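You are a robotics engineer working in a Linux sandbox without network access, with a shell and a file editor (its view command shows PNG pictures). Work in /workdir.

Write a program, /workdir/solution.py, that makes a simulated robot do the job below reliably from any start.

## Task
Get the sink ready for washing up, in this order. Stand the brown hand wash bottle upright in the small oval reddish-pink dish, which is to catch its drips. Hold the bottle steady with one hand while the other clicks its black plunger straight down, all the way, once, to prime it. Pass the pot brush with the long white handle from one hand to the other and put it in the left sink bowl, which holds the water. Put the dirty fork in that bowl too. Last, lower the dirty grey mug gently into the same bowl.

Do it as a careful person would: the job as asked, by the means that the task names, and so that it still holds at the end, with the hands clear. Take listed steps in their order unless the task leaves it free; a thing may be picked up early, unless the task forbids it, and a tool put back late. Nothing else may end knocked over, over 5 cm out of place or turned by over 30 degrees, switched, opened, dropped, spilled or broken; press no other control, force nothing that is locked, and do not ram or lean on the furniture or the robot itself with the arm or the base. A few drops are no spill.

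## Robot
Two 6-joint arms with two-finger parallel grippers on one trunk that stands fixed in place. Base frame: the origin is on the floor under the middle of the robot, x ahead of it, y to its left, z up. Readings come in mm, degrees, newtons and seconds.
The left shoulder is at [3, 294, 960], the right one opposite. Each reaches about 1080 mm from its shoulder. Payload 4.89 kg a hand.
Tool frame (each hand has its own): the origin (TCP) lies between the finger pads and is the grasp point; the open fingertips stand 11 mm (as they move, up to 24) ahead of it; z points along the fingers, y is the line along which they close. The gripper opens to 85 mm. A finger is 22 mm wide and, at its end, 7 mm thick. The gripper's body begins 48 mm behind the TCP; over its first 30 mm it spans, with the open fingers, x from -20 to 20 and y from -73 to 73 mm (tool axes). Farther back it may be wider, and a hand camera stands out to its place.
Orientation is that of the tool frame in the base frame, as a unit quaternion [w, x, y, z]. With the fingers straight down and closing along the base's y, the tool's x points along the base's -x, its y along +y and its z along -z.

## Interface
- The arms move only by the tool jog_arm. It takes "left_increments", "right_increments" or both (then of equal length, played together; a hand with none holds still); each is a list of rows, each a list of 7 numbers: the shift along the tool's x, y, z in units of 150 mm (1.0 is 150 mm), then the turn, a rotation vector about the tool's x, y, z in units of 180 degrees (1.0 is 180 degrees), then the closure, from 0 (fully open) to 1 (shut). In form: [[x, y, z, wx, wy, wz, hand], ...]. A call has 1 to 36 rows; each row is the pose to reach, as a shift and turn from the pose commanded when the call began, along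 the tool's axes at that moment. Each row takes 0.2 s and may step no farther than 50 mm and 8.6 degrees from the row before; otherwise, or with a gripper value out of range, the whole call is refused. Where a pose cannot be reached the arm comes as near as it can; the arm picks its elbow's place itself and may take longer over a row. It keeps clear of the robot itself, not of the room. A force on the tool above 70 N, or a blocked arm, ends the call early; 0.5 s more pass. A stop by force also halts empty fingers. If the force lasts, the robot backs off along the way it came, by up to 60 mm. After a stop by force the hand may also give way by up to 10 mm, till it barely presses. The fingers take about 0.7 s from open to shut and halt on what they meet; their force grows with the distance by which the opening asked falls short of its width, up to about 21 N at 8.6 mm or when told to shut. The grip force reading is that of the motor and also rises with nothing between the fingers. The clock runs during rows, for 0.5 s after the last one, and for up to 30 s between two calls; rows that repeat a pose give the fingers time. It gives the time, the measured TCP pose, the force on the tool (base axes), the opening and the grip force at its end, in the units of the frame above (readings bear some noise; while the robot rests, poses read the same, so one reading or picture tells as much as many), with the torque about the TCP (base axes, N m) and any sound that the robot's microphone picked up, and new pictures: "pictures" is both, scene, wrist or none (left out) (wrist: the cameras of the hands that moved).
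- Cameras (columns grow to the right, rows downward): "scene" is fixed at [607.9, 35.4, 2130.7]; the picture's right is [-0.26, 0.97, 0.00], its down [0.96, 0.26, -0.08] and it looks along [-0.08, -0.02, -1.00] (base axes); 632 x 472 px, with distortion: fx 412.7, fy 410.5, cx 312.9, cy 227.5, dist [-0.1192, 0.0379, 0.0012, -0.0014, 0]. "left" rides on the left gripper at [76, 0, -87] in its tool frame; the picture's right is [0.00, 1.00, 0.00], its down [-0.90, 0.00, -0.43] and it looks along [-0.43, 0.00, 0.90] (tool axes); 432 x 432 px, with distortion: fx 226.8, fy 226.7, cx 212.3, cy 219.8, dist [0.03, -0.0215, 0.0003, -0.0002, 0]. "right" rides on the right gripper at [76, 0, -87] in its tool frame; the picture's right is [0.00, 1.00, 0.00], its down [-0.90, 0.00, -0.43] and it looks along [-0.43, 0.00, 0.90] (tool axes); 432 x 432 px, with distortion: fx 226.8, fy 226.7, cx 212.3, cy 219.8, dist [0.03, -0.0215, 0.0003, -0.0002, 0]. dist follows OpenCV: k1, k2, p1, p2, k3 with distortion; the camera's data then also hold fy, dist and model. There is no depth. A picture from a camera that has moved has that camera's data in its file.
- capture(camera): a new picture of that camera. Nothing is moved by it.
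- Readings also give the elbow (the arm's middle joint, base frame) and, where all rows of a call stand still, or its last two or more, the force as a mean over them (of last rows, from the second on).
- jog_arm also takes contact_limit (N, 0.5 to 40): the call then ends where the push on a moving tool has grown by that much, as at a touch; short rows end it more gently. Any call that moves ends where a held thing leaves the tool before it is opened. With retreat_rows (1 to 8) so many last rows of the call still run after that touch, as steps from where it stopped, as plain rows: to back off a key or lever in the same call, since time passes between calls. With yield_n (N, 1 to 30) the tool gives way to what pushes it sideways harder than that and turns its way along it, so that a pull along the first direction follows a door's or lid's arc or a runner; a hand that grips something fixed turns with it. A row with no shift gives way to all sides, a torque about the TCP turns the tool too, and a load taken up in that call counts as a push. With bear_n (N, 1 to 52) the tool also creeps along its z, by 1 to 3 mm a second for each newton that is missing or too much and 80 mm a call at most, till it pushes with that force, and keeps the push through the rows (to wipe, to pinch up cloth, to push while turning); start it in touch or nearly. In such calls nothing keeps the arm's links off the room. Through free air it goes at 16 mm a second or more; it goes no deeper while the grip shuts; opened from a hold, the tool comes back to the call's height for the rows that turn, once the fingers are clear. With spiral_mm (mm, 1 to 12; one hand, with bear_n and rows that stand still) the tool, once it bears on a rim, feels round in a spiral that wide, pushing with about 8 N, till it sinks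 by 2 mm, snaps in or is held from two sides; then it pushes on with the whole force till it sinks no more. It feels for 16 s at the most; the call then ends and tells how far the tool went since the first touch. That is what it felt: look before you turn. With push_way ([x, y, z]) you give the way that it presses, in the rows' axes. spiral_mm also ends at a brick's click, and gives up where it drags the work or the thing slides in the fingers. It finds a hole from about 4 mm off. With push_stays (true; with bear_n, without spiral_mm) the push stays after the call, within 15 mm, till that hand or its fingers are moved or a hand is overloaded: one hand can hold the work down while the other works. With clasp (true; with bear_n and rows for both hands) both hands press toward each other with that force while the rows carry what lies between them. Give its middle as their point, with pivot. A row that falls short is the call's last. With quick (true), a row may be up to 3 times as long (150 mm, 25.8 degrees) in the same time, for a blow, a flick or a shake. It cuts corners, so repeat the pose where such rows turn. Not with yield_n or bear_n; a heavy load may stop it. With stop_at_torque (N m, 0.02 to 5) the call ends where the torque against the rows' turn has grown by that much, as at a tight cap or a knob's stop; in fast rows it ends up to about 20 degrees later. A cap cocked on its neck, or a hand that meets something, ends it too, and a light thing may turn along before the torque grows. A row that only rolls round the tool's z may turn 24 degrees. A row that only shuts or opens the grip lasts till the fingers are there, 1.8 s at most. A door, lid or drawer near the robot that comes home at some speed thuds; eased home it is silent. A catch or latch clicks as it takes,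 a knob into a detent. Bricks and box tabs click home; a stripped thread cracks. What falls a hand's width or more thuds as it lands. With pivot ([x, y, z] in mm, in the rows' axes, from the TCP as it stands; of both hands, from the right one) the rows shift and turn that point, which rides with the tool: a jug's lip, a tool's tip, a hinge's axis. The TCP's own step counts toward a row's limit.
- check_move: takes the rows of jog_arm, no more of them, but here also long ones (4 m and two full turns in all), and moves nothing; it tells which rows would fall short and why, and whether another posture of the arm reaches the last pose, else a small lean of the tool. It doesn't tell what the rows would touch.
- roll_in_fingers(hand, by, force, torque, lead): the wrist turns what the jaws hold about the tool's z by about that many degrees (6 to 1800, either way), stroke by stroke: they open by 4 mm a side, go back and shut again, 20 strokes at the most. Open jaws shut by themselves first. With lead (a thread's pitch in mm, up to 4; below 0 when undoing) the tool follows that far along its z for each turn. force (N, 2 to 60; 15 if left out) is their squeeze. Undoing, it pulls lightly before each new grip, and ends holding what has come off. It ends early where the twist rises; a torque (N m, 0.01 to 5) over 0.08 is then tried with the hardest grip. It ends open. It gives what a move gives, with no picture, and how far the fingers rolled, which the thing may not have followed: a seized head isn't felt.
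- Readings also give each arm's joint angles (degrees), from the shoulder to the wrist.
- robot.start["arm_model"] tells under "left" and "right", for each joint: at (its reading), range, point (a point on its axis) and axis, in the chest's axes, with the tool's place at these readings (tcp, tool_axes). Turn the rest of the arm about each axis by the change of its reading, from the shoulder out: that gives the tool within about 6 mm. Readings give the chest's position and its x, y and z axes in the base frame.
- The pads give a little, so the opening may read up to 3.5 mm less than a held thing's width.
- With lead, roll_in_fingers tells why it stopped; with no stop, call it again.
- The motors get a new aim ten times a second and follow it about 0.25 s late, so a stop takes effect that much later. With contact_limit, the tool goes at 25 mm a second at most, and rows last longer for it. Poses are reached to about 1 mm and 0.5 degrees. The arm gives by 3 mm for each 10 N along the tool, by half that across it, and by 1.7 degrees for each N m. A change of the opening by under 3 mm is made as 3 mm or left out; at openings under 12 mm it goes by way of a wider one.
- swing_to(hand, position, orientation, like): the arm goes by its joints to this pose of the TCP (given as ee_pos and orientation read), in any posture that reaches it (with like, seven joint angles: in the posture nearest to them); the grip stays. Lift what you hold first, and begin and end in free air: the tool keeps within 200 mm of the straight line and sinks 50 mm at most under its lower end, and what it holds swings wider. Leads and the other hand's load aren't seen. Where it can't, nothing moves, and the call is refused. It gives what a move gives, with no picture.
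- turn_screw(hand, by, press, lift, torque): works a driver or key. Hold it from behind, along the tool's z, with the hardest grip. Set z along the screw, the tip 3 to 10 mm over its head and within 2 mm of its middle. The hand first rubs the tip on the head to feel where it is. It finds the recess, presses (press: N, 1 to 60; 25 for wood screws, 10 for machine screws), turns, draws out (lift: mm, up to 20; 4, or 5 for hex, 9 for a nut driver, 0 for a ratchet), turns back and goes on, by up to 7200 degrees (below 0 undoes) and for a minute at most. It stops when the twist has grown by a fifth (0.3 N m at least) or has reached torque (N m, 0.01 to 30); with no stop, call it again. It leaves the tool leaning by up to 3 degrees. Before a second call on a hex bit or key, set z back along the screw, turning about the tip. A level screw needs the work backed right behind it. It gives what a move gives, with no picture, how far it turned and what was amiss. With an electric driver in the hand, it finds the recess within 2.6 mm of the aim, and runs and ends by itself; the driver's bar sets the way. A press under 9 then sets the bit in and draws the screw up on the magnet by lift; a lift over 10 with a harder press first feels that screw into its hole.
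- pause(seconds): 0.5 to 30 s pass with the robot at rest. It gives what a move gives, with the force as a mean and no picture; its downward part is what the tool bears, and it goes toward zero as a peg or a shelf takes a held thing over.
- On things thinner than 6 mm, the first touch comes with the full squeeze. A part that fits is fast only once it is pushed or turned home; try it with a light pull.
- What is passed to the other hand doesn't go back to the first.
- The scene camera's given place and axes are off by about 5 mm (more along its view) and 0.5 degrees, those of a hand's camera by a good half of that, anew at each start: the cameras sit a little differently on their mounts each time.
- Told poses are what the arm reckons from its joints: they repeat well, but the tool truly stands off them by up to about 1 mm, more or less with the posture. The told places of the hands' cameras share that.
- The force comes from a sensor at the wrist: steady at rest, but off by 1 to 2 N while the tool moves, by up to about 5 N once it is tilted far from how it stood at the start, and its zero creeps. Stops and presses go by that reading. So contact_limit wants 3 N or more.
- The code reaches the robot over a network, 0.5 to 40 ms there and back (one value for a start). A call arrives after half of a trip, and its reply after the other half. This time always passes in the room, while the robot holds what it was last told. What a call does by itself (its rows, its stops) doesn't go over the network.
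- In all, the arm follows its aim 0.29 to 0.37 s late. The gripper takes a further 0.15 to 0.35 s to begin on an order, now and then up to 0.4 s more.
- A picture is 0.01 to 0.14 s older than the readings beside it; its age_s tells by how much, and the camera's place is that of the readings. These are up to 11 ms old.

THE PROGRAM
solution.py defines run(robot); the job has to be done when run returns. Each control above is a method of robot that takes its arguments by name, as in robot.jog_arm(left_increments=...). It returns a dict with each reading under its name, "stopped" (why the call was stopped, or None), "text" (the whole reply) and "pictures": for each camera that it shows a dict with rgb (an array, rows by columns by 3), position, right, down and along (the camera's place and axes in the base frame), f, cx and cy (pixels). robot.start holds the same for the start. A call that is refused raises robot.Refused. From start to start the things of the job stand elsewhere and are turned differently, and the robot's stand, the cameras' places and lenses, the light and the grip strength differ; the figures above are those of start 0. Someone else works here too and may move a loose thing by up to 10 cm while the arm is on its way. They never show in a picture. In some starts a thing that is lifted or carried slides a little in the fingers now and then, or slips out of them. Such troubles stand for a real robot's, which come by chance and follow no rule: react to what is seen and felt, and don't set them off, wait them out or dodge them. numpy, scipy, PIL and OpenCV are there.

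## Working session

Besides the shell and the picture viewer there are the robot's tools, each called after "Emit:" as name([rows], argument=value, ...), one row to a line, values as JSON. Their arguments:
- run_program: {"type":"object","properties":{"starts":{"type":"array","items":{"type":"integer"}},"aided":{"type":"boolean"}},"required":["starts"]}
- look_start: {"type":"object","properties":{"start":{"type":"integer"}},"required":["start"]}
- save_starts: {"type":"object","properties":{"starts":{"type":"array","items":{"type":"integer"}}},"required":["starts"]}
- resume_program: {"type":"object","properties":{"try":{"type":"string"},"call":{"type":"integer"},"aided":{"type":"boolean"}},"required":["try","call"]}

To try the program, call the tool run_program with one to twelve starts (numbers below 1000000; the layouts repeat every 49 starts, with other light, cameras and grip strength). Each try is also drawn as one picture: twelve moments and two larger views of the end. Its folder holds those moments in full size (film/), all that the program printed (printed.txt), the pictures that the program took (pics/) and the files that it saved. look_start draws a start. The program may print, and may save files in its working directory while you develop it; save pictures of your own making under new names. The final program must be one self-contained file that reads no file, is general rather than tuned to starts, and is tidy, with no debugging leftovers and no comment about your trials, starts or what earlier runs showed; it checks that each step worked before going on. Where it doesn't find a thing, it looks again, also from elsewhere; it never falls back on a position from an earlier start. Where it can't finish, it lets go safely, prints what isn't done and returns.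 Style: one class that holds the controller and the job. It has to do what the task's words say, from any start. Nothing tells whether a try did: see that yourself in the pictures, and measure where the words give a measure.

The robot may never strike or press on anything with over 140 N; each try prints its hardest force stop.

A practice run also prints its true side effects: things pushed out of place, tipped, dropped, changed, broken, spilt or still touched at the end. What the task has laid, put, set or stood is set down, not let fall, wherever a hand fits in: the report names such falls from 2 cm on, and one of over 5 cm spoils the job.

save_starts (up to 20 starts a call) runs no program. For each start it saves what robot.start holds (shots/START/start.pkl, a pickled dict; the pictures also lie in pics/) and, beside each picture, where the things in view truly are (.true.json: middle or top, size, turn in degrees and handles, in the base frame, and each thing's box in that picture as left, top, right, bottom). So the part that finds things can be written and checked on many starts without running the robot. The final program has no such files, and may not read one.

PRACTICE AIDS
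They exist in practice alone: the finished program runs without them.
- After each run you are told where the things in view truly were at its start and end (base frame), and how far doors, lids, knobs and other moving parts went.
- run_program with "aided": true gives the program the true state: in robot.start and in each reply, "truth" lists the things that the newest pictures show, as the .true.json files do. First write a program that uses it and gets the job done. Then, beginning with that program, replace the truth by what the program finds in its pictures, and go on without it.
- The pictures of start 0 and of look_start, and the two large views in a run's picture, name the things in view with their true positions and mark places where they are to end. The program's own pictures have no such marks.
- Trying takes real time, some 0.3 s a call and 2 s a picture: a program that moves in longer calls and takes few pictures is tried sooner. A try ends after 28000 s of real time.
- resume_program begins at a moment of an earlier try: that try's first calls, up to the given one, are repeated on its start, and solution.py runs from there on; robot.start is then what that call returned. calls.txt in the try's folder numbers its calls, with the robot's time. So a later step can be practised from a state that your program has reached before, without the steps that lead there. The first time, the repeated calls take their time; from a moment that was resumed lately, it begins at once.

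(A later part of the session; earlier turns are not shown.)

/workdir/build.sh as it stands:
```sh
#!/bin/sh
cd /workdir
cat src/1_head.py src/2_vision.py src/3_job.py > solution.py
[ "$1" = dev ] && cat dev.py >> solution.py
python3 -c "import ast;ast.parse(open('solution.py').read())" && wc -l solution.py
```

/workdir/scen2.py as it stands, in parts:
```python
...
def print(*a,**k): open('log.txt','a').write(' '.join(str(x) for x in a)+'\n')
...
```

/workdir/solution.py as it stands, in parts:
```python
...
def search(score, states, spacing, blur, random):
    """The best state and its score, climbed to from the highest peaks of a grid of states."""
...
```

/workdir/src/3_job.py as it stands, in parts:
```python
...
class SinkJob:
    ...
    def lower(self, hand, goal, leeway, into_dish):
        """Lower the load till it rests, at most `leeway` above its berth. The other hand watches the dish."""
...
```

View /workdir/v/a.png

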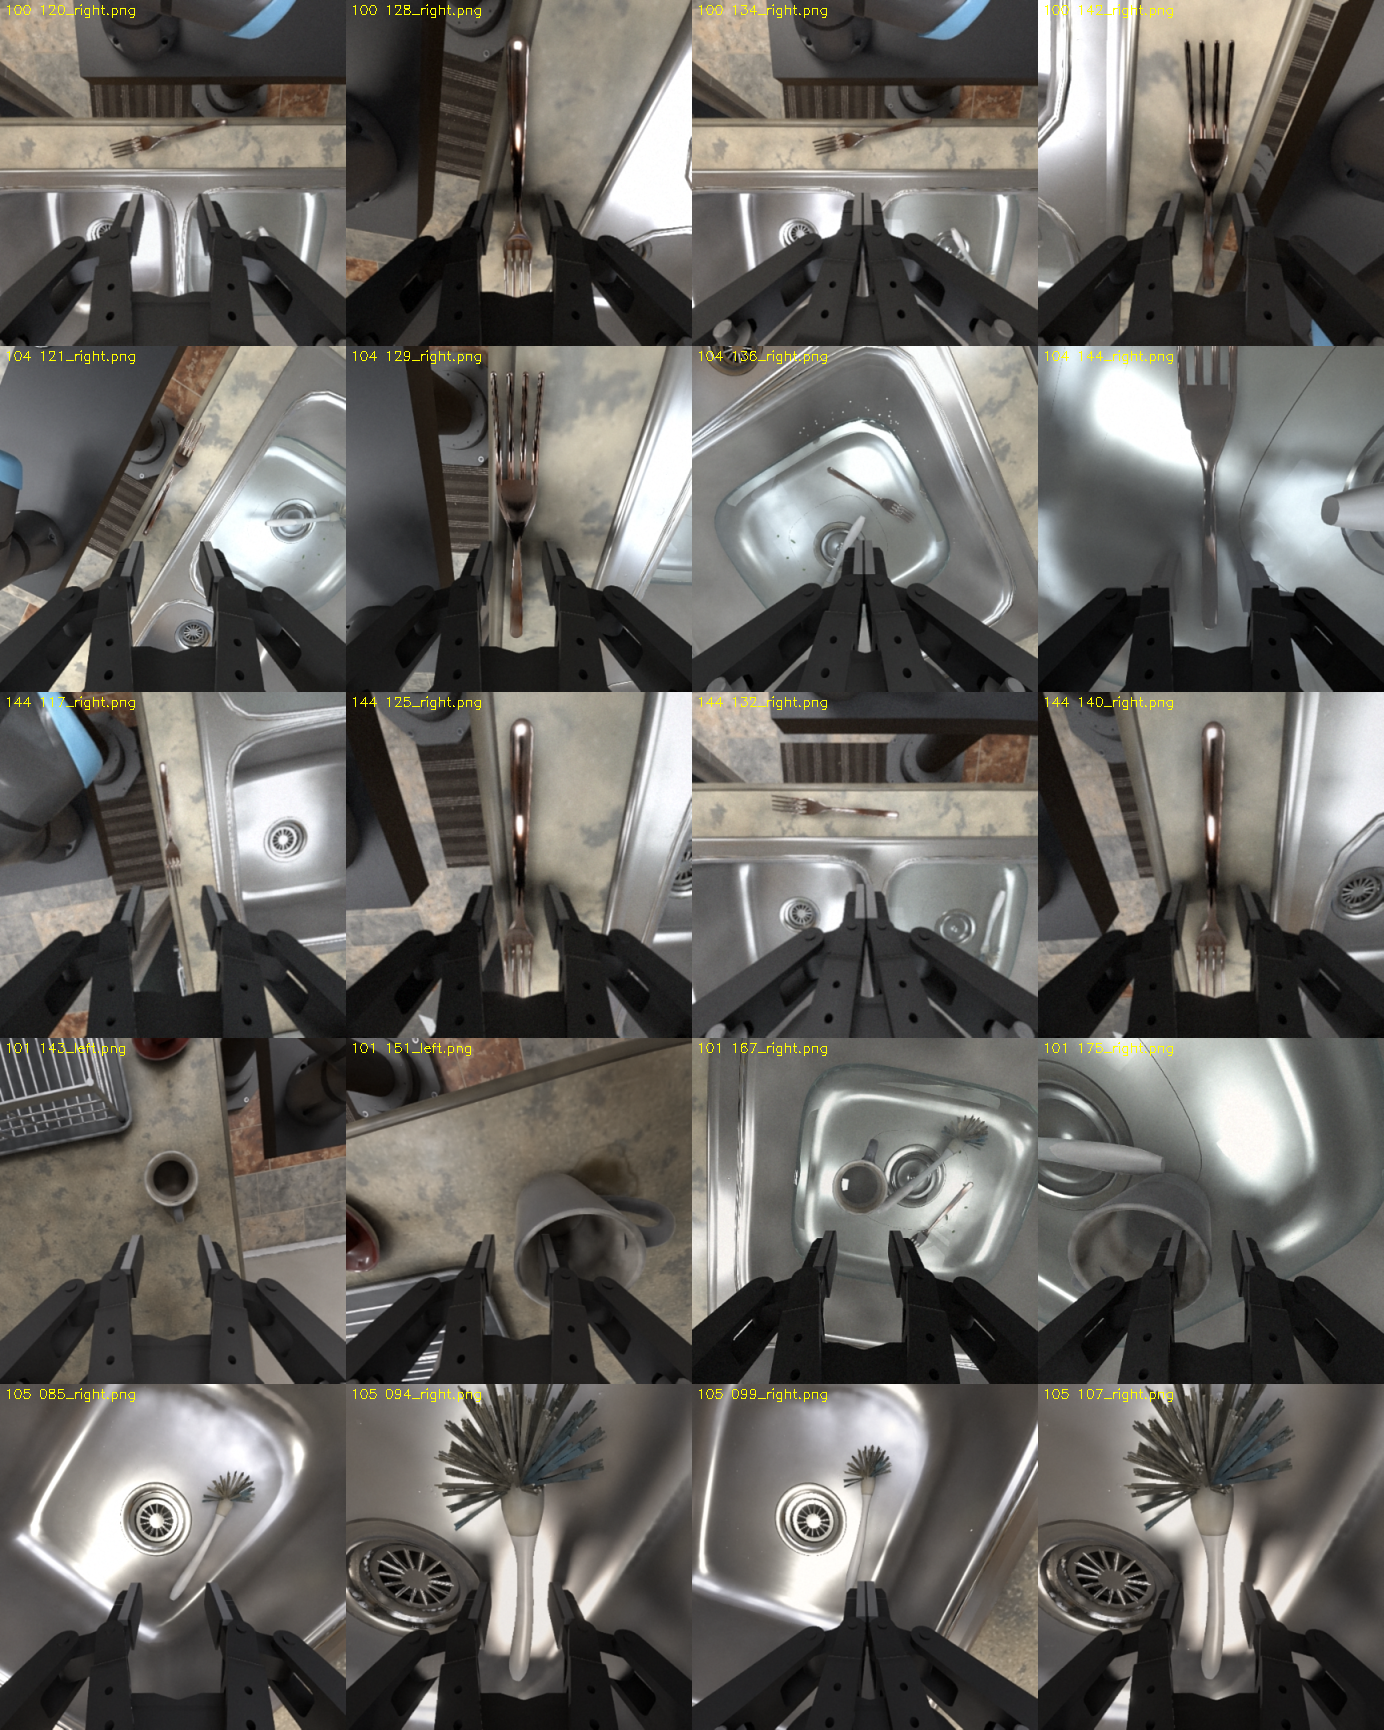

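```bash
cd /workdir && ./build.sh dev
```

```text
1480 solution.py
```

Emit:
run_program(starts=[101,104,100,108], aided=true)

```text
start 101: the program ran to its end; ended at 373 s after 139 calls; force stops 0; side effects: none; picture: runs/024_start101/film.png
truly, at the start (base frame, mm): hand wash bottle middle [893.0, 37.0, 1007.0], turned -49.0 degrees; trinket dish middle [401.0, 319.0, 919.0], turned 18.0 degrees; black hand wash pump middle [891.0, 35.0, 1122.0], slid to -0.0 (shut 0.0, open 12.0); pot brush middle [639.0, -622.0, 770.0], turned 12.0 degrees; left sink bowl top [638.0, -145.0, 751.0], turned -90.0 degrees; dirty fork middle [350.0, -400.0, 921.0], turned -90.0 degrees; dirty mug middle [431.0, 572.0, 957.0], turned 92.0 degrees
truly, at the end (base frame, mm): hand wash bottle middle [401.0, 315.0, 1007.0], turned 4.0 degrees; trinket dish middle [401.0, 319.0, 919.0], turned 18.0 degrees; black hand wash pump middle [402.0, 313.0, 1122.0], slid to -0.0 (shut 0.0, open 12.0); pot brush middle [651.0, -97.0, 804.0], turned 49.0 degrees; dirty mug middle [587.0, -239.0, 798.0], turned -17.0 degrees; vinegar jug cap middle [526.0, -969.0, 1219.0], turned -89.0 degrees; pull-down spray head middle [680.0, -503.0, 1108.0], slid to -0.0 (shut 0.0, open 60.0); big plastic cup middle [376.0, -978.0, 1052.0], turned -45.0 degrees; big plastic cup middle [376.0, -978.0, 1032.0], turned -113.0 degrees; big plastic cup middle [376.0, -978.0, 1012.0], turned -90.0 degrees; cleaning vinegar jug middle [522.0, -991.0, 1067.0], turned -89.0 degrees
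truly, parts that move: black hand wash pump slides from 0 (shut) to 12 (open) mm: -0 at the start, -0 to 12 on the way, -0 at the end; pull-down spray head slides from 0 (shut) to 60 (open) mm: -0 at the start, -0 to -0 on the way, -0 at the end; utensil drawer slides from 0 (shut) to 400 (open) mm: 0 at the start, 0 to 0 on the way, 0 at the end; grey hand soap pump slides from 0 (shut) to 12 (open) mm: -0 at the start, -0 to -0 on the way, -0 at the end; tap spout turns from 0 (shut) to -75 (open) degrees: 0 at the start, 0 to 0 on the way, 0 at the end; soap dispenser pump slides from 0 (shut) to 14 (open) mm: -0 at the start, -0 to -0 on the way, -0 at the end; tap lever turns from 0 (shut) to 40 (open) degrees: 0 at the start, 0 to 0 on the way, 0 at the end; tap heat collar turns from 0 (shut) to 60 (open) degrees: 0 at the start, 0 to 0 on the way, 0 at the end
calls 139 t 372.8 real 555 cpu 63

start 104: the program ran to its end; ended at 392 s after 146 calls; force stops 0; side effects: none; picture: runs/024_start104/film.png
truly, at the start (base frame, mm): hand wash bottle middle [819.0, 98.0, 1007.0], turned -61.0 degrees; trinket dish middle [303.0, 279.0, 919.0], turned 80.0 degrees; black hand wash pump middle [817.0, 97.0, 1122.0], slid to -0.0 (shut 0.0, open 12.0); pot brush middle [589.0, -572.0, 770.0], turned 12.0 degrees; left sink bowl top [588.0, -95.0, 751.0], turned -90.0 degrees; dirty fork middle [277.0, -141.0, 921.0], turned 93.0 degrees; dirty mug middle [327.0, 567.0, 957.0], turned -135.0 degrees; cutlery holder middle [664.0, 205.0, 995.0], turned -90.0 degrees; baking pan middle [772.0, 295.0, 1120.0], turned -90.0 degrees; dish rack middle [655.0, 326.0, 1012.0], turned -90.0 degrees
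truly, at the end (base frame, mm): hand wash bottle middle [307.0, 279.0, 1007.0], turned -67.0 degrees; trinket dish middle [303.0, 279.0, 919.0], turned 80.0 degrees; black hand wash pump middle [304.0, 278.0, 1122.0], slid to -0.0 (shut 0.0, open 12.0); pot brush middle [579.0, -46.0, 804.0], turned 33.0 degrees; left sink bowl top [588.0, -95.0, 751.0], turned -90.0 degrees; dirty mug middle [543.0, -193.0, 798.0], turned -2.0 degrees; pull-down spray head middle [630.0, -453.0, 1108.0], slid to -0.0 (shut 0.0, open 60.0); tap spout middle [746.0, -348.0, 1314.0], turned to 0.0 degrees (shut 0.0, open -75.0)
truly, parts that move: black hand wash pump slides from 0 (shut) to 12 (open) mm: -0 at the start, -0 to 12 on the way, -0 at the end; pull-down spray head slides from 0 (shut) to 60 (open) mm: -0 at the start, -0 to -0 on the way, -0 at the end; tap spout turns from 0 (shut) to -75 (open) degrees: 0 at the start, 0 to 0 on the way, 0 at the end; grey hand soap pump slides from 0 (shut) to 12 (open) mm: -0 at the start, -0 to -0 on the way, -0 at the end; utensil drawer slides from 0 (shut) to 400 (open) mm: 0 at the start, 0 to 0 on the way, 0 at the end; tap lever turns from 0 (shut) to 40 (open) degrees: 0 at the start, 0 to 0 on the way, 0 at the end; soap dispenser pump slides from 0 (shut) to 14 (open) mm: -0 at the start, -0 to -0 on the way, -0 at the end; tap heat collar turns from 0 (shut) to 60 (open) degrees: 0 at the start, 0 to 0 on the way, 0 at the end
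SUM #98 spot fork right ok match 10.7 1.1s K[-289.8    1.3   93.2] moved 52.4 0 err [ 0.7 -1.1  0. ] -0 tilt 0
calls 146 t 391.6 real 596 cpu 70

start 100: the program ran to its end; ended at 417 s after 149 calls; force stops 0; side effects: none; picture: runs/024_start100/film.png
truly, at the start (base frame, mm): hand wash bottle middle [831.0, 50.0, 1007.0], turned 129.0 degrees; trinket dish middle [293.0, 152.0, 919.0], turned 88.0 degrees; black hand wash pump middle [833.0, 51.0, 1122.0], slid to -0.0 (shut 0.0, open 12.0); pot brush middle [589.0, -622.0, 770.0], turned 12.0 degrees; left sink bowl top [588.0, -145.0, 751.0], turned -90.0 degrees; dirty fork middle [286.0, -364.0, 921.0], turned -76.0 degrees; dirty mug middle [329.0, 512.0, 957.0], turned 80.0 degrees
truly, at the end (base frame, mm): hand wash bottle middle [293.0, 147.0, 1007.0], turned -128.0 degrees; trinket dish middle [293.0, 152.0, 919.0], turned 89.0 degrees; black hand wash pump middle [291.0, 149.0, 1122.0], slid to -0.0 (shut 0.0, open 12.0); pot brush middle [608.0, -68.0, 804.0], turned 18.0 degrees; left sink bowl top [588.0, -145.0, 751.0], turned -90.0 degrees; dirty mug middle [536.0, -211.0, 798.0], turned 1.0 degrees; pull-down spray head middle [630.0, -503.0, 1108.0], slid to -0.0 (shut 0.0, open 60.0); tap spout middle [746.0, -398.0, 1314.0], turned to 0.0 degrees (shut 0.0, open -75.0)
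truly, parts that move: black hand wash pump slides from 0 (shut) to 12 (open) mm: -0 at the start, -0 to 12 on the way, -0 at the end; pull-down spray head slides from 0 (shut) to 60 (open) mm: -0 at the start, -0 to -0 on the way, -0 at the end; tap spout turns from 0 (shut) to -75 (open) degrees: 0 at the start, 0 to 0 on the way, 0 at the end; utensil drawer slides from 0 (shut) to 400 (open) mm: 0 at the start, 0 to 0 on the way, 0 at the end; grey hand soap pump slides from 0 (shut) to 12 (open) mm: -0 at the start, -0 to -0 on the way, -0 at the end; tap heat collar turns from 0 (shut) to 60 (open) degrees: 0 at the start, 0 to 0 on the way, 0 at the end; tap lever turns from 0 (shut) to 40 (open) degrees: 0 at the start, 0 to 0 on the way, 0 at the end; soap dispenser pump slides from 0 (shut) to 14 (open) mm: -0 at the start, -0 to -0 on the way, -0 at the end
SUM !!! NOT OK 74 right 1 0 stopped in row 6 (right hand): the held thing left the tool; the commanded pose is now the measured one
SUM lost brush call 74 w 0.0 at [  12.8 -478.9  828.5] yaw 13 tilt 0
SUM #76 spot brush right ok match 11.6 1.8s K[ -21.9 -481.4    8.7] moved 73.3 4 err [-1.6  0.1  0. ] -0 tilt 12
calls 149 t 417.3 real 674 cpu 100

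start 108: the program ran to its end; ended at 463 s after 165 calls; force stops 0; side effects: none; picture: runs/024_start108/film.png
truly, at the start (base frame, mm): hand wash bottle middle [1018.0, -398.0, 1007.0], turned 11.0 degrees; trinket dish middle [519.0, -195.0, 919.0], turned -88.0 degrees; black hand wash pump middle [1018.0, -401.0, 1122.0], slid to -0.0 (shut 0.0, open 12.0); pot brush middle [739.0, -1072.0, 770.0], turned 12.0 degrees; left sink bowl top [738.0, -595.0, 751.0], turned -90.0 degrees; dirty fork middle [478.0, -791.0, 921.0], turned -91.0 degrees; dirty mug middle [479.0, 69.0, 957.0], turned 59.0 degrees
truly, at the end (base frame, mm): hand wash bottle middle [517.0, -196.0, 1007.0], turned 89.0 degrees; trinket dish middle [519.0, -195.0, 919.0], turned -88.0 degrees; black hand wash pump middle [520.0, -196.0, 1122.0], slid to -0.0 (shut 0.0, open 12.0); pot brush middle [740.0, -570.0, 804.0], turned -42.0 degrees; left sink bowl top [738.0, -595.0, 751.0], turned -90.0 degrees; dirty mug middle [686.0, -686.0, 798.0], turned 1.0 degrees
truly, parts that move: black hand wash pump slides from 0 (shut) to 12 (open) mm: -0 at the start, -0 to 12 on the way, -0 at the end; utensil drawer slides from 0 (shut) to 400 (open) mm: 0 at the start, 0 to 0 on the way, 0 at the end; grey hand soap pump slides from 0 (shut) to 12 (open) mm: -0 at the start, -0 to -0 on the way, -0 at the end; tap spout turns from 0 (shut) to -75 (open) degrees: 0 at the start, 0 to 0 on the way, 0 at the end; pull-down spray head slides from 0 (shut) to 60 (open) mm: -0 at the start, -0 to -0 on the way, -0 at the end; soap dispenser pump slides from 0 (shut) to 14 (open) mm: -0 at the start, -0 to -0 on the way, -0 at the end; tap lever turns from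 0 (shut) to 40 (open) degrees: 0 at the start, 0 to 0 on the way, 0 at the end; tap heat collar turns from 0 (shut) to 60 (open) degrees: 0 at the start, 0 to 0 on the way, 0 at the end
SUM #117 spot fork right ok match 10.4 1.3s K[-269.7  -93.6  -92.3] moved 96.9 1 err [1.7 0.9 0. ] -1 tilt 0
calls 165 t 462.7 real 654 cpu 82
```

```bash
cd /workdir && sed -n 116,146p runs/023_start101/calls.txt | tr '\n' ';'; echo; sed -n 116,140p runs/023_start102/calls.txt | tr '\n' ';'; echo; sed -n 98,114p runs/023_start104/calls.txt | tr '\n' ';'; echo; tail -32 runs/024_start101/log.txt | cut -c1-200 | head -22
cat > probe.py <<'EOF'
def run(robot):
    print(robot.start["text"][:700])
    for t in robot.start.get("truth", []) if isinstance(robot.start.get("truth"), list) else robot.start.get("truth", {}).get("things", []):
        if t["name"] in ("dirty mug", "dirty fork"):
            print(t["name"], t["centre"], t["tilt"])
EOF
```

```text
116 328.5 s jog_arm;117 328.6 s capture;118 332.2 s jog_arm;119 332.2 s capture;120 335.5 s jog_arm;121 335.5 s capture;122 337.5 s jog_arm;123 338.9 s jog_arm;124 340.7 s jog_arm;125 348.0 s jog_arm;126 353.4 s jog_arm;127 354.6 s jog_arm;128 356.6 s jog_arm;129 357.6 s jog_arm;130 359.0 s jog_arm;131 364.6 s jog_arm;132 369.9 s jog_arm;133 374.5 s jog_arm;134 379.1 s jog_arm;135 379.1 s capture;136 385.0 s jog_arm;137 392.6 s jog_arm;138 392.6 s capture;139 396.2 s jog_arm;140 396.2 s capture;141 399.3 s jog_arm;142 399.4 s capture;143 401.2 s jog_arm;144 402.6 s jog_arm;145 404.4 s jog_arm;146 409.4 s jog_arm;
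116 334.0 s capture;117 338.6 s jog_arm;118 342.2 s jog_arm;119 342.2 s capture;120 345.9 s jog_arm;121 345.9 s capture;122 349.2 s jog_arm;123 349.2 s capture;124 351.3 s jog_arm;125 352.7 s jog_arm;126 354.6 s jog_arm;127 361.5 s jog_arm;128 366.5 s jog_arm;129 367.8 s jog_arm;130 371.2 s jog_arm;131 372.6 s jog_arm;132 375.1 s jog_arm;133 377.4 s jog_arm;134 377.4 s capture;135 378.2 s capture;136 379.3 s capture;137 387.3 s jog_arm;138 387.4 s capture;139 387.7 s capture;140 393.6 s jog_arm;
98 274.3 s jog_arm;99 274.3 s capture;100 278.3 s jog_arm;101 278.4 s capture;102 281.3 s jog_arm;103 282.7 s jog_arm;104 284.5 s jog_arm;105 287.2 s jog_arm;106 291.7 s jog_arm;107 291.8 s capture;108 300.5 s jog_arm;109 305.3 s jog_arm;110 305.3 s capture;111 309.7 s jog_arm;112 309.7 s capture;113 314.0 s jog_arm;114 314.0 s capture;
#114 spot mug left ok match 22.4 0.7s K[-207.   700.8   92.1] moved 2.8 0 err [0.3 0.1 0. ] -0 tilt 0
   grip mug left gaps 52 68 61 z[   0.   -0. -100.] x[-97.4  22.6  -0. ] q[-35.9 -16.5 124.9 108.4  90.  -48.9] 1.8s
#115 t316.4 L play<set_fingers<grasp<lift n2  p[ 442.7  603.3 1167.7] F[ 0.   0.  -0.8] M[-0.04, 0.0, 0.01] w32.3 g0.1  
#116 t320.4 L play<travel<grasp<lift n17  p[ 423.1  517.5 1086.9] F[ 0.5  0.7 -0.1] M[-0.09, 0.08, 0.0] w32.3 g0.2  
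#117 spot mug left ok match 16.4 0.4s K[-205.4  699.3   92.1] moved 2.2 0 err [-1.2 -1.4  0. ] -0 tilt 0
#118 t324.0 L play<follow<line<feel n13 {'contact_limit': 6} p[ 425.3  516.5 1040.7] F[ 0.7  0.5 -0.2] M[-0.07, 0.1, 0.01] w32.3 g0.0  
#119 spot mug left ok match 11.4 0.4s K[-205.8  699.2   92.1] moved 0.4 0 err [-1.3 -1.   0. ] -0 tilt 0
#120 t327.2 L play<follow<line<feel n11 {'contact_limit': 6} p[ 424.4  515.4 1001.3] F[ 0.3  0.4 -0.3] M[-0.06, 0.04, 0.01] w32.3 g0.1  
#121 spot mug left ok match 8.7 0.4s K[-206.   699.3   92.1] moved 0.2 0 err [-1.3 -0.8  0. ] -0 tilt 0
#122 t329.2 L play<set_fingers<grasp<lift n2  p[ 424.3  515.5 1001.6] F[-0.2  1.1  0.5] M[0.06, 0.0, 0.05] w5.6 g25.1  
#123 t330.7 L play<follow<line<lift n4  p[ 424.   515.3 1015.3] F[ 0.3  0.7 -3.8] M[-0.22, 0.07, -0.02] w5.6 g24.4  
#124 t332.4 L play<follow<line<back_off n6  p[ 424.   515.1 1065.6] F[ 0.8  0.5 -3.7] M[-0.18, 0.12, -0.01] w5.6 g25.0  
   berth mug left K[-66. -88. 750.] yaw -15 tilt 0 cost 6.2 sep 11 armgap 69 q[ 43.  49.  64. 114.  90. -77.]
#125 t339.8 L play<travel<put_down<put_in_bowl n24  p[ 533.6  156.7 1229.8] F[ 0.   0.9 -3.4] M[-0.16, 0.12, 0.01] w5.6 g24.4  
#126 t345.0 L play<travel<put_down<put_in_bowl n23  p[ 536.  -217.2  884.8] F[ 0.1  0.1 -3. ] M[0.05, 0.13, 0.0] w5.6 g24.8  
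#127 t346.2 L play<follow<line<lower n3  p[ 538.2 -217.   876.6] F[ 0.3  0.4 -2.9] M[0.0, 0.13, 0.0] w5.6 g24.9  
#128 t349.6 L play<follow<line<feel n17 {'contact_limit': 4.0} p[ 538.5 -217.3  843.6] F[ 0.2 -0.1 -1.3] M[0.05, 0.06, 0.0] w5.6 g24.3 stopped in row 14 (left hand): the force on the tool changed by a
   lowered True [0.2 0.  2. ]
#129 t350.9 L play<set_fingers<release<put_down n2  p[ 538.5 -217.3  843.6] F[ 0.2 -0.1 -0.3] M[0.02, 0.04, 0.0] w32.0 g0.1  
#130 t353.4 L play<follow<line<back_off n9  p[ 537.8 -216.9  929. ] F[ 0.7  0.2 -1.1] M[-0.02, 0.1, 0.0] w32.0 g0.0  
#131 t355.8 L play<travel<<genexpr><look_at n9  p[ 587.2 -165.9  997.6] F[ 0.6 -0.3 -0.7] M[0.05, 0.08, 0.02] w32.0 g0.1  
#132 spot brush left ok match 12.1 0.8s K[12.9 42.8 48.5] moved 3.5 0 err [-7.   1.5  2. ] -1 tilt 10
```

```bash
cd /workdir && cp probe.py solution.py
```

```text
(no output)
```

Emit:
resume_program(try="023_start101", call=128, aided=true)

```text
start 101: the program ran to its end; ended at 357 s after 0 calls; force stops 0; side effects: used mug is still touched; picture: runs/025_start101/film.png
truly, at the start (base frame, mm): hand wash bottle middle [893.0, 37.0, 1007.0], turned -49.0 degrees; trinket dish middle [401.0, 319.0, 919.0], turned 18.0 degrees; black hand wash pump middle [891.0, 35.0, 1122.0], slid to -0.0 (shut 0.0, open 12.0); pot brush middle [639.0, -622.0, 770.0], turned 12.0 degrees; left sink bowl top [638.0, -145.0, 751.0], turned -90.0 degrees; dirty fork middle [350.0, -400.0, 921.0], turned -90.0 degrees; dirty mug middle [431.0, 572.0, 957.0], turned 92.0 degrees
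truly, at the end (base frame, mm): hand wash bottle middle [402.0, 311.0, 1007.0], turned 9.0 degrees; trinket dish middle [401.0, 319.0, 919.0], turned 18.0 degrees; black hand wash pump middle [403.0, 309.0, 1122.0], slid to -0.0 (shut 0.0, open 12.0); pot brush middle [653.0, -99.0, 804.0], turned 50.0 degrees; dirty mug middle [588.0, -240.0, 799.0], turned -17.0 degrees; vinegar jug cap middle [526.0, -969.0, 1219.0], turned -89.0 degrees; tap heat collar middle [876.0, -389.0, 990.0], turned to 0.0 degrees (shut 0.0, open 60.0); pull-down spray head middle [680.0, -503.0, 1108.0], slid to -0.0 (shut 0.0, open 60.0); hand soap bottle middle [903.0, -69.0, 984.0], turned -63.0 degrees; tap lever middle [867.0, -399.0, 1041.0], turned to 0.0 degrees (shut 0.0, open 40.0); big plastic cup middle [376.0, -978.0, 1052.0], turned -45.0 degrees; cutlery holder middle [714.0, 155.0, 995.0], turned -90.0 degrees; big plastic cup middle [376.0, -978.0, 1032.0], turned -113.0 degrees; big plastic cup middle [376.0, -978.0, 1012.0], turned -90.0 degrees; cutting board middle [929.0, -326.0, 1046.0], turned -90.0 degrees; grey hand soap pump middle [901.0, -70.0, 1078.0], slid to -0.0 (shut 0.0, open 12.0)
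truly, parts that move: black hand wash pump slides from 0 (shut) to 12 (open) mm: -0 at the start, -0 to 12 on the way, -0 at the end; pull-down spray head slides from 0 (shut) to 60 (open) mm: -0 at the start, -0 to -0 on the way, -0 at the end; utensil drawer slides from 0 (shut) to 400 (open) mm: 0 at the start, 0 to 0 on the way, 0 at the end; grey hand soap pump slides from 0 (shut) to 12 (open) mm: -0 at the start, -0 to -0 on the way, -0 at the end; tap spout turns from 0 (shut) to -75 (open) degrees: 0 at the start, 0 to 0 on the way, 0 at the end; soap dispenser pump slides from 0 (shut) to 14 (open) mm: -0 at the start, -0 to -0 on the way, -0 at the end; tap heat collar turns from 0 (shut) to 60 (open) degrees: 0 at the start, 0 to 0 on the way, 0 at the end; tap lever turns from 0 (shut) to 40 (open) degrees: 0 at the start, 0 to 0 on the way, 0 at the end
t: 356.6
left_ee_pos: [538.7, -217.0, 864.6]
left_orientation: [0.001, 0.867, 0.498, 0.003]
left_contact_force: [1.5, 0.3, -1.8]
left_moment: [-0.02, 0.25, 0.0]
left_width: 5.3
left_grip_force: 24.9
left_joint angles: [43.5, 48.3, 0.0, 62.1, 110.6, 90.3, -76.8]
left_elbow: [285.0, 196.9, 1242.8]
right_ee_pos: [329.4, -638.5, 1280.9]
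right_orientation: [-0.001, 0.001, 1.0, 0.0]
right_contact_force: [0.0, 0.1, 0.1]
right_moment: [0.0, 0.02, 0.0]
right_width: 36.0
right_grip_force: 0.1
right_joint angles: [-61.7, -18.8, 0.0, 84.6, 65.7, 90.1, -61.6]
right_elbow: [1.0, -295.9, 1361.9]
left joints allow a turn about the tool's z of: [90.0, -250.0]
chest position: [0.0, -0.1, 960.0]
chest axes: [[
dirty fork [702.0, -193.0, 761.0] 1
dirty mug [588.0, -240.0, 799.0] 1
```

Emit:
resume_program(try="023_start101", call=129, aided=true)

```text
start 101: the program ran to its end; ended at 358 s after 0 calls; force stops 0; side effects: used mug is still touched; picture: runs/026_start101/film.png
truly, at the start (base frame, mm): hand wash bottle middle [893.0, 37.0, 1007.0], turned -49.0 degrees; trinket dish middle [401.0, 319.0, 919.0], turned 18.0 degrees; black hand wash pump middle [891.0, 35.0, 1122.0], slid to -0.0 (shut 0.0, open 12.0); pot brush middle [639.0, -622.0, 770.0], turned 12.0 degrees; left sink bowl top [638.0, -145.0, 751.0], turned -90.0 degrees; dirty fork middle [350.0, -400.0, 921.0], turned -90.0 degrees; dirty mug middle [431.0, 572.0, 957.0], turned 92.0 degrees
truly, at the end (base frame, mm): hand wash bottle middle [402.0, 311.0, 1007.0], turned 9.0 degrees; trinket dish middle [401.0, 319.0, 919.0], turned 18.0 degrees; black hand wash pump middle [403.0, 309.0, 1122.0], slid to -0.0 (shut 0.0, open 12.0); pot brush middle [653.0, -99.0, 804.0], turned 50.0 degrees; left sink bowl top [638.0, -145.0, 751.0], turned -90.0 degrees; dirty mug middle [589.0, -240.0, 799.0], turned -17.0 degrees; vinegar jug cap middle [526.0, -969.0, 1219.0], turned -89.0 degrees; tap heat collar middle [876.0, -389.0, 990.0], turned to 0.0 degrees (shut 0.0, open 60.0); pull-down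 spray head middle [680.0, -503.0, 1108.0], slid to -0.0 (shut 0.0, open 60.0); hand soap bottle middle [903.0, -69.0, 984.0], turned -63.0 degrees; tap lever middle [867.0, -399.0, 1041.0], turned to 0.0 degrees (shut 0.0, open 40.0); big plastic cup middle [376.0, -978.0, 1052.0], turned -45.0 degrees; cutlery holder middle [714.0, 155.0, 995.0], turned -90.0 degrees; big plastic cup middle [376.0, -978.0, 1032.0], turned -113.0 degrees; big plastic cup middle [376.0, -978.0, 1012.0], turned -90.0 degrees; cutting board middle [929.0, -326.0, 1046.0], turned -90.0 degrees
truly, parts that move: black hand wash pump slides from 0 (shut) to 12 (open) mm: -0 at the start, -0 to -0 on the way, -0 at the end; tap heat collar turns from 0 (shut) to 60 (open) degrees: 0 at the start, 0 to 0 on the way, 0 at the end; pull-down spray head slides from 0 (shut) to 60 (open) mm: -0 at the start, -0 to -0 on the way, -0 at the end; tap lever turns from 0 (shut) to 40 (open) degrees: 0 at the start, 0 to 0 on the way, 0 at the end
t: 357.6
left_ee_pos: [538.7, -217.0, 864.2]
left_orientation: [0.002, 0.867, 0.498, 0.003]
left_contact_force: [0.9, 0.0, -0.1]
left_moment: [0.03, 0.14, 0.02]
left_width: 5.3
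left_grip_force: 24.9
left_joint angles: [43.5, 48.2, 0.0, 62.3, 110.9, 90.3, -76.8]
left_elbow: [285.0, 196.9, 1242.8]
right_ee_pos: [329.3, -638.5, 1280.9]
right_orientation: [-0.001, 0.001, 1.0, 0.0]
right_contact_force: [-0.1, 0.1, 0.5]
right_moment: [-0.01, 0.02, -0.01]
right_width: 36.0
right_grip_force: 0.1
right_joint angles: [-61.7, -18.8, 0.0, 84.6, 65.7, 90.1, -61.6]
right_elbow: [1.0, -295.9, 1361.9]
left joints allow a turn about the tool's z of: [90.0, -250.0]
chest position: [0.0, -0.1, 960.0]
chest axe
dirty mug [589.0, -240.0, 799.0] 1
```

```bash
cd /workdir && python3 - <<'EOF'
import glob,re
out={}
for f in sorted(glob.glob('runs/0[012]*/log.txt')):
    name=None
    for l in open(f):
        m=re.search(r'berth (\w+)',l)
        if m: name=m.group(1)
        m=re.search(r'lowered (\w+) \[(.*)\]',l)
        if m and name: out.setdefault(name,[]).append((float(m.group(2).split()[2]),f.split('/')[1],m.group(1)))
for n,v in out.items():
    v.sort(reverse=True); print(n,len(v),[(a,b) for a,b,c in v[:10]])
EOF
cat > probe.py <<'EOF'
def run(robot):
    s = robot.start
    rep = robot.capture(camera="left")
    print(s["t"], s["left_ee_pos"], s["left_width"], s["left_moment"])
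    t = rep["truth"]
    for t in t if isinstance(t, list) else t["things"]:
        if t["name"] == "dirty mug":
            print(t["name"], t["centre"], t["tilt"], "below", s["left_ee_pos"][2] - t["centre"][2])
EOF
cp probe.py solution.py
```

```text
bottle 34 [(7.4, '014_start26'), (3.2, '015_start94'), (2.6, '014_start30'), (1.8, '024_start108'), (1.8, '014_start31'), (1.7, '015_start91'), (0.5, '024_start100'), (0.3, '015_start87'), (0.2, '015_start84'), (-0.2, '015_start86')]
brush 43 [(0.8, '014_start30'), (0.7, '012_start10'), (0.6, '015_start93'), (0.6, '015_start83'), (0.6, '014_start33'), (0.6, '014_start27'), (0.6, '012_start20'), (0.4, '015_start92'), (0.4, '014_start23'), (0.4, '012_start11')]
fork 44 [(10.5, '022_start5'), (10.4, '022_start4'), (7.5, '022_start4'), (1.4, '022_start2'), (1.2, '015_start92'), (1.2, '012_start10'), (1.0, '015_start94'), (1.0, '014_start33'), (1.0, '014_start25'), (0.9, '024_start108')]
mug 35 [(10.2, '015_start85'), (9.7, '015_start85'), (7.5, '015_start88'), (6.6, '014_start30'), (5.9, '014_start31'), (5.6, '024_start104'), (4.0, '015_start84'), (3.6, '015_start94'), (3.2, '014_start29'), (2.6, '015_start91')]
```

Emit:
resume_program(try="023_start101", call=125, aided=true)

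```text
start 101: the program ran to its end; ended at 348 s after 1 calls; force stops 0; side effects: used mug is still touched; picture: runs/027_start101/film.png
truly, at the start (base frame, mm): hand wash bottle middle [893.0, 37.0, 1007.0], turned -49.0 degrees; trinket dish middle [401.0, 319.0, 919.0], turned 18.0 degrees; black hand wash pump middle [891.0, 35.0, 1122.0], slid to -0.0 (shut 0.0, open 12.0); pot brush middle [639.0, -622.0, 770.0], turned 12.0 degrees; left sink bowl top [638.0, -145.0, 751.0], turned -90.0 degrees; dirty fork middle [350.0, -400.0, 921.0], turned -90.0 degrees; dirty mug middle [431.0, 572.0, 957.0], turned 92.0 degrees
truly, at the end (base frame, mm): hand wash bottle middle [402.0, 311.0, 1007.0], turned 9.0 degrees; trinket dish middle [401.0, 319.0, 919.0], turned 18.0 degrees; black hand wash pump middle [403.0, 309.0, 1122.0], slid to -0.0 (shut 0.0, open 12.0); pot brush middle [651.0, -99.0, 802.0], turned 49.0 degrees; left sink bowl top [638.0, -145.0, 751.0], turned -90.0 degrees; dirty mug middle [427.0, 131.0, 1282.0], turned -27.0 degrees; vinegar jug cap middle [526.0, -969.0, 1219.0], turned -89.0 degrees; pull-down spray head middle [680.0, -503.0, 1108.0], slid to -0.0 (shut 0.0, open 60.0); big plastic cup middle [376.0, -978.0, 1052.0], turned -45.0 degrees; big plastic cup middle [376.0, -978.0, 1032.0], turned -113.0 degrees; big plastic cup middle [376.0, -978.0, 1012.0], turned -90.0 degrees
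truly, parts that move: black hand wash pump slides from 0 (shut) to 12 (open) mm: -0 at the start, -0 to 12 on the way, -0 at the end; pull-down spray head slides from 0 (shut) to 60 (open) mm: -0 at the start, -0 to -0 on the way, -0 at the end; utensil drawer slides from 0 (shut) to 400 (open) mm: 0 at the start, 0 to 0 on the way, 0 at the end; grey hand soap pump slides from 0 (shut) to 12 (open) mm: -0 at the start, -0 to -0 on the way, -0 at the end; tap spout turns from 0 (shut) to -75 (open) degrees: 0 at the start, 0 to 0 on the way, 0 at the end; soap dispenser pump slides from 0 (shut) to 14 (open) mm: -0 at the start, -0 to -0 on the way, -0 at the end; tap heat collar turns from 0 (shut) to 60 (open) degrees: 0 at the start, 0 to 0 on the way, 0 at the end; tap lever turns from 0 (shut) to 40 (open) degrees: 0 at the start, 0 to 0 on the way, 0 at the end
348.0 [383.5, 159.8, 1336.3] 5.3 [-0.01, 0.12, 0.0]
dirty mug [427.0, 131.0, 1282.0] 2 below 54.299999999999955
```

```bash
cd /workdir && cat > solution.py <<'EOF'
def run(robot):
    s = robot.start
    print(s["t"], s["right_ee_pos"], s["right_width"], s["stopped"])
    print([l for l in s["text"].split("\n") if "sound" in l.lower()])
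    robot.pause(seconds=2)
EOF
```

```text
(no output)
```

Emit:
resume_program(try="023_start104", call=105, aided=true)

```text
start 104: the program ran to its end; ended at 290 s after 1 calls; force stops 0; side effects: used fork was dropped, not set down; dirty fork was let fall 20 cm into its place; picture: runs/028_start104/film.png
truly, at the start (base frame, mm): hand wash bottle middle [819.0, 98.0, 1007.0], turned -61.0 degrees; trinket dish middle [303.0, 279.0, 919.0], turned 80.0 degrees; black hand wash pump middle [817.0, 97.0, 1122.0], slid to -0.0 (shut 0.0, open 12.0); pot brush middle [589.0, -572.0, 770.0], turned 12.0 degrees; left sink bowl top [588.0, -95.0, 751.0], turned -90.0 degrees; dirty fork middle [277.0, -141.0, 921.0], turned 93.0 degrees; dirty mug middle [327.0, 567.0, 957.0], turned -135.0 degrees; cutlery holder middle [664.0, 205.0, 995.0], turned -90.0 degrees; baking pan middle [772.0, 295.0, 1120.0], turned -90.0 degrees; dish rack middle [655.0, 326.0, 1012.0], turned -90.0 degrees
truly, at the end (base frame, mm): hand wash bottle middle [304.0, 276.0, 1007.0], turned -67.0 degrees; trinket dish middle [303.0, 279.0, 919.0], turned 80.0 degrees; black hand wash pump middle [301.0, 275.0, 1122.0], slid to -0.0 (shut 0.0, open 12.0); pot brush middle [605.0, -44.0, 802.0], turned 35.0 degrees; left sink bowl top [588.0, -95.0, 751.0], turned -90.0 degrees; dirty fork middle [483.0, -135.0, 762.0], turned 120.0 degrees; dirty mug middle [327.0, 567.0, 957.0], turned -135.0 degrees; pull-down spray head middle [630.0, -453.0, 1108.0], slid to -0.0 (shut 0.0, open 60.0); tap heat collar middle [826.0, -339.0, 990.0], turned to 0.0 degrees (shut 0.0, open 60.0); tap lever middle [817.0, -349.0, 1041.0], turned to 0.0 degrees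 (shut 0.0, open 40.0); hand soap bottle middle [853.0, -19.0, 984.0], turned -63.0 degrees; grey hand soap pump middle [851.0, -20.0, 1078.0], slid to -0.0 (shut 0.0, open 12.0); cutlery holder middle [664.0, 205.0, 995.0], turned -90.0 degrees; cutting board middle [879.0, -276.0, 1046.0], turned -90.0 degrees
truly, parts that move: black hand wash pump slides from 0 (shut) to 12 (open) mm: -0 at the start, -0 to 12 on the way, -0 at the end; pull-down spray head slides from 0 (shut) to 60 (open) mm: -0 at the start, -0 to -0 on the way, -0 at the end; tap spout turns from 0 (shut) to -75 (open) degrees: 0 at the start, 0 to 0 on the way, 0 at the end; grey hand soap pump slides from 0 (shut) to 12 (open) mm: -0 at the start, -0 to -0 on the way, -0 at the end; tap lever turns from 0 (shut) to 40 (open) degrees: 0 at the start, 0 to 0 on the way, 0 at the end; tap heat collar turns from 0 (shut) to 60 (open) degrees: 0 at the start, 0 to 0 on the way, 0 at the end; soap dispenser pump slides from 0 (shut) to 14 (open) mm: -0 at the start, -0 to -0 on the way, -0 at the end
287.2 [485.1, -159.6, 986.9] 0.0 stopped in row 9 (right hand): the held thing left the tool; the commanded pose is now the measured one
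[]
```

```bash
cd /workdir && for r in 016 017 018 019; do echo == $r; cut -c1-170 runs/${r}_start93/log.txt 2>/dev/null | tail -22 | grep -v "spot brush"; done 2>&1 | tail -60
```

```text
== 016
#34 t417.3 L play<follow<line<feel n13 {'contact_limit': 6} p[ 636.4  630.4 1037.8] F[-0.7  1.5  0.1] M[-0.22, -0.08, 0.08] w32.5 g0.1  
#35 spot mug left ok match 19.4 0.4s K[-18.7 702.5 -78. ] moved 0.3 0
#36 t420.6 L play<follow<line<feel n11 {'contact_limit': 6} p[ 632.5  618.1 1002.2] F[-0.3  1.6  0.3] M[-0.2, -0.02, 0.06] w32.5 g0.2  
#37 spot mug left ok match 15.0 0.3s K[-18.5 703.1 -78. ] moved 0.6 0
#38 t422.6 L play<set_fingers<grasp<lift n2  p[ 632.3  618.2 1002.3] F[-0.7  2.   0.4] M[-0.27, -0.04, 0.06] w7.7 g37.3  
#39 t424.1 L play<follow<line<lift n4  p[ 632.   617.8 1016.2] F[ 0.1  1.  -2.9] M[-0.08, 0.16, 0.01] w7.7 g37.7  
#40 t426.0 L play<follow<line<back_off n6  p[ 637.7  634.4 1063.2] F[-0.5  0.7 -3.2] M[-0.04, 0.05, 0.05] w7.7 g37.8  
   berth mug left K[-88. -44. 750.] yaw 75 tilt 0 cost 8.8 sep 18 armgap 22 q[ 42.  54.  57. 112. 110. -93.]
#41 t433.3 L play<travel<put_down<put_in_bowl n26  p[ 590.7  134.8 1169.6] F[-0.4  1.2 -2.9] M[-0.06, -0.04, 0.1] w7.7 g37.9  
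#42 t439.0 L play<travel<put_down<put_in_bowl n25  p[ 624.5 -166.5  889.9] F[-0.5 -0.7 -2.6] M[-0.01, -0.14, 0.01] w7.7 g37.7  
   off by 3.4 mm 0.5 deg q [ 42.4  51.2  55.1 107.5 109.7 -92.6] want [ 42.4  51.8  54.4 106.9 110.1 -92.6]
#43 t440.4 L play<follow<line<lower n4  p[ 626.3 -165.7  876.8] F[-0.7 -1.6 -1.8] M[0.09, -0.13, 0.03] w7.7 g37.4  
#44 t444.0 L play<follow<line<feel n17 {'contact_limit': 4.0} p[ 626.4 -166.1  843. ] F[-0.2 -0.7  0.6] M[0.06, -0.05, 0.0] w7.7 g37.8 stopped in row 15 (left hand): the 
   lowered True [-0.2 -0.4  0.7]
#45 t445.4 L play<set_fingers<release<put_down n2  p[ 626.4 -166.1  843. ] F[-0.5 -0.6  0.5] M[0.05, -0.07, 0.01] w32.0 g0.0  
#46 t447.9 L play<follow<line<back_off n9  p[ 606.  -186.5  923.1] F[-0.6 -1.   0.1] M[0.16, -0.08, 0.02] w32.0 g0.0  
#47 t450.1 L play<travel<<genexpr><look_at n7  p[ 637.9 -114.3  997.3] F[-0.7 -0.6 -0.2] M[0.09, -0.14, 0.0] w32.0 g0.1  
#49 spot fork left ok match 18.4 1.1s K[   0.5  -91.5 -165.2] moved 0.4 1
#50 spot mug left ok match 7.3 0.4s K[   9.    20.7 -175. ] moved 116.7 110
#51 t459.1 L play<travel<<genexpr><park n29  p[ 333.1  641.3 1281. ] F[0.  0.2 0.3] M[-0.03, -0.01, 0.03] w32.0 g0.0  
   off by 3.5 mm 0.5 deg q [-61.1 -18.2  84.3  66.1  90.4 -61.5] want [-61.8 -18.7  84.7  66.   90.  -61.8]
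== 017
#1 t318.5 R  n2 {'pictures': 'wrist'} p[ 526.5 -269.1  997.2] F[ 0.1 -0.5 -0.7] M[0.06, -0.02, -0.01] w9.2 g37.3  
#2 t319.6 R  n2 {'pictures': 'wrist'} p[ 564.1 -244.2  984.4] F[ 0.7 -0.8  0.2] M[0.11, 0.09, 0.01] w9.2 g37.4  
#3 t320.7 R  n2 {'pictures': 'wrist'} p[ 600.4 -218.2  973.6] F[ 0.5 -0.5 -1.4] M[0.06, 0.06, 0.0] w9.2 g37.3  
#4 t321.8 R  n2 {'pictures': 'wrist'} p[ 638.2 -193.4  962. ] F[-0.3 -1.3 -0.3] M[0.17, -0.05, -0.01] w9.2 g37.9  
#5 t323.1 R  n2 {'pictures': 'wrist'} p[ 674.7 -171.   947. ] F[-0.4 -0.7  0.2] M[0.1, -0.05, 0.01] w0.0 g30.4 stopped in row 2 (right hand): the held thing left the tool
== 018
#3 t330.7 R play<set_fingers<grasp<lift n2  p[ 687.2 -109.4  955.3] F[ 0.3 -0.6 -0.8] M[0.09, 0.0, 0.02] w36.0 g0.1  
#4 t338.6 R play<travel<grasp<lift n36  p[ 674.2 -177.8  861.1] F[ 0.7 -0.5 -0.5] M[0.07, 0.12, -0.01] w36.0 g0.0  
#5 spot fork right ok match 10.6 1.1s K[-10.8 -63.2  91.8] moved 5.1 0
#6 t343.0 R play<follow<line<feel n13 {'contact_limit': 6} p[ 677.4 -181.   814.3] F[ 0.2 -0.2  0. ] M[0.05, 0.02, 0.01] w36.0 g0.0  
#7 spot fork right ok match 10.5 1.0s K[-11.3 -60.9  91.7] moved 2.4 0
#8 t346.9 R play<follow<line<feel n11 {'contact_limit': 6} p[ 677.4 -178.6  776.2] F[ 1.  -0.3  0.3] M[0.06, 0.11, -0.01] w36.0 g0.1  
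#9 spot fork right ok match 8.7 1.1s K[-11.2 -64.8  91.8] moved 3.9 0
#10 t349.7 R play<set_fingers<grasp<lift n2  p[ 677.3 -178.6  776.3] F[ 0.6 -0.2  0.3] M[0.05, 0.07, -0.01] w9.2 g37.5  
#11 t351.1 R play<follow<line<lift n4  p[ 676.6 -178.1  789.2] F[ 0.3  0.3 -1.2] M[-0.04, 0.05, -0.01] w9.2 g37.9  
#12 t353.0 R play<follow<line<back_off n6  p[ 676.9 -178.2  840. ] F[ 0.4 -0.1 -1.6] M[0.01, 0.05, -0.01] w9.2 g37.9  
#13 t355.3 R play<follow<line<lift n8  p[ 676.8 -178.3  999.5] F[ 0.3  0.2 -1.2] M[-0.04, 0.03, -0.01] w8.8 g37.7  
   berth fork right K[ -0. -88. 750.] yaw -165 tilt 0 cost 7.7 sep 50 armgap 46 q[  9.  42.  90. 131.  90.  -5.]
#14 t359.9 R play<travel<put_down<put_in_bowl n19  p[ 705.7 -178.8  821.9] F[0.2 0.  0. ] M[0.01, 0.01, -0.02] w8.8 g37.1  
#15 t361.4 R play<follow<line<lower n4  p[ 705.2 -179.   811.5] F[ 1.  -0.5 -0.8] M[0.08, 0.11, -0.01] w8.8 g38.1  
#16 t365.0 R play<follow<line<feel n17 {'contact_limit': 4.0} p[ 704.4 -178.5  775.2] F[0.3 0.2 1.5] M[0.01, 0.01, 0.02] w8.8 g37.8 stopped in row 15 (right hand): the fo
   lowered True [-0.7  0.2 -1.1]
#17 t366.7 R play<set_fingers<release<put_down n2  p[ 704.4 -178.5  775.3] F[0.7 0.  0.1] M[0.02, 0.08, 0.0] w36.4 g0.0  
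#18 t369.2 R play<follow<line<back_off n9  p[ 705.1 -178.6  860.1] F[ 0.4 -0.3 -0.8] M[0.07, 0.07, -0.02] w36.4 g0.1  
#19 t373.9 R play<travel<<genexpr><look_at n20  p[ 678.3 -148.6  997.6] F[ 1.   0.4 -0.2] M[-0.03, 0.12, 0.01] w36.4 g0.0  
#21 spot fork right ok match 13.4 1.0s K[  -1.5  -91.3 -164.9] moved 3.5 0
#22 t380.9 R play<travel<<genexpr><park n22  p[ 330.9 -641.2 1279. ] F[ 0.5 -0.1 -0.5] M[0.03, 0.06, -0.01] w36.4 g0.0  
== 019
```

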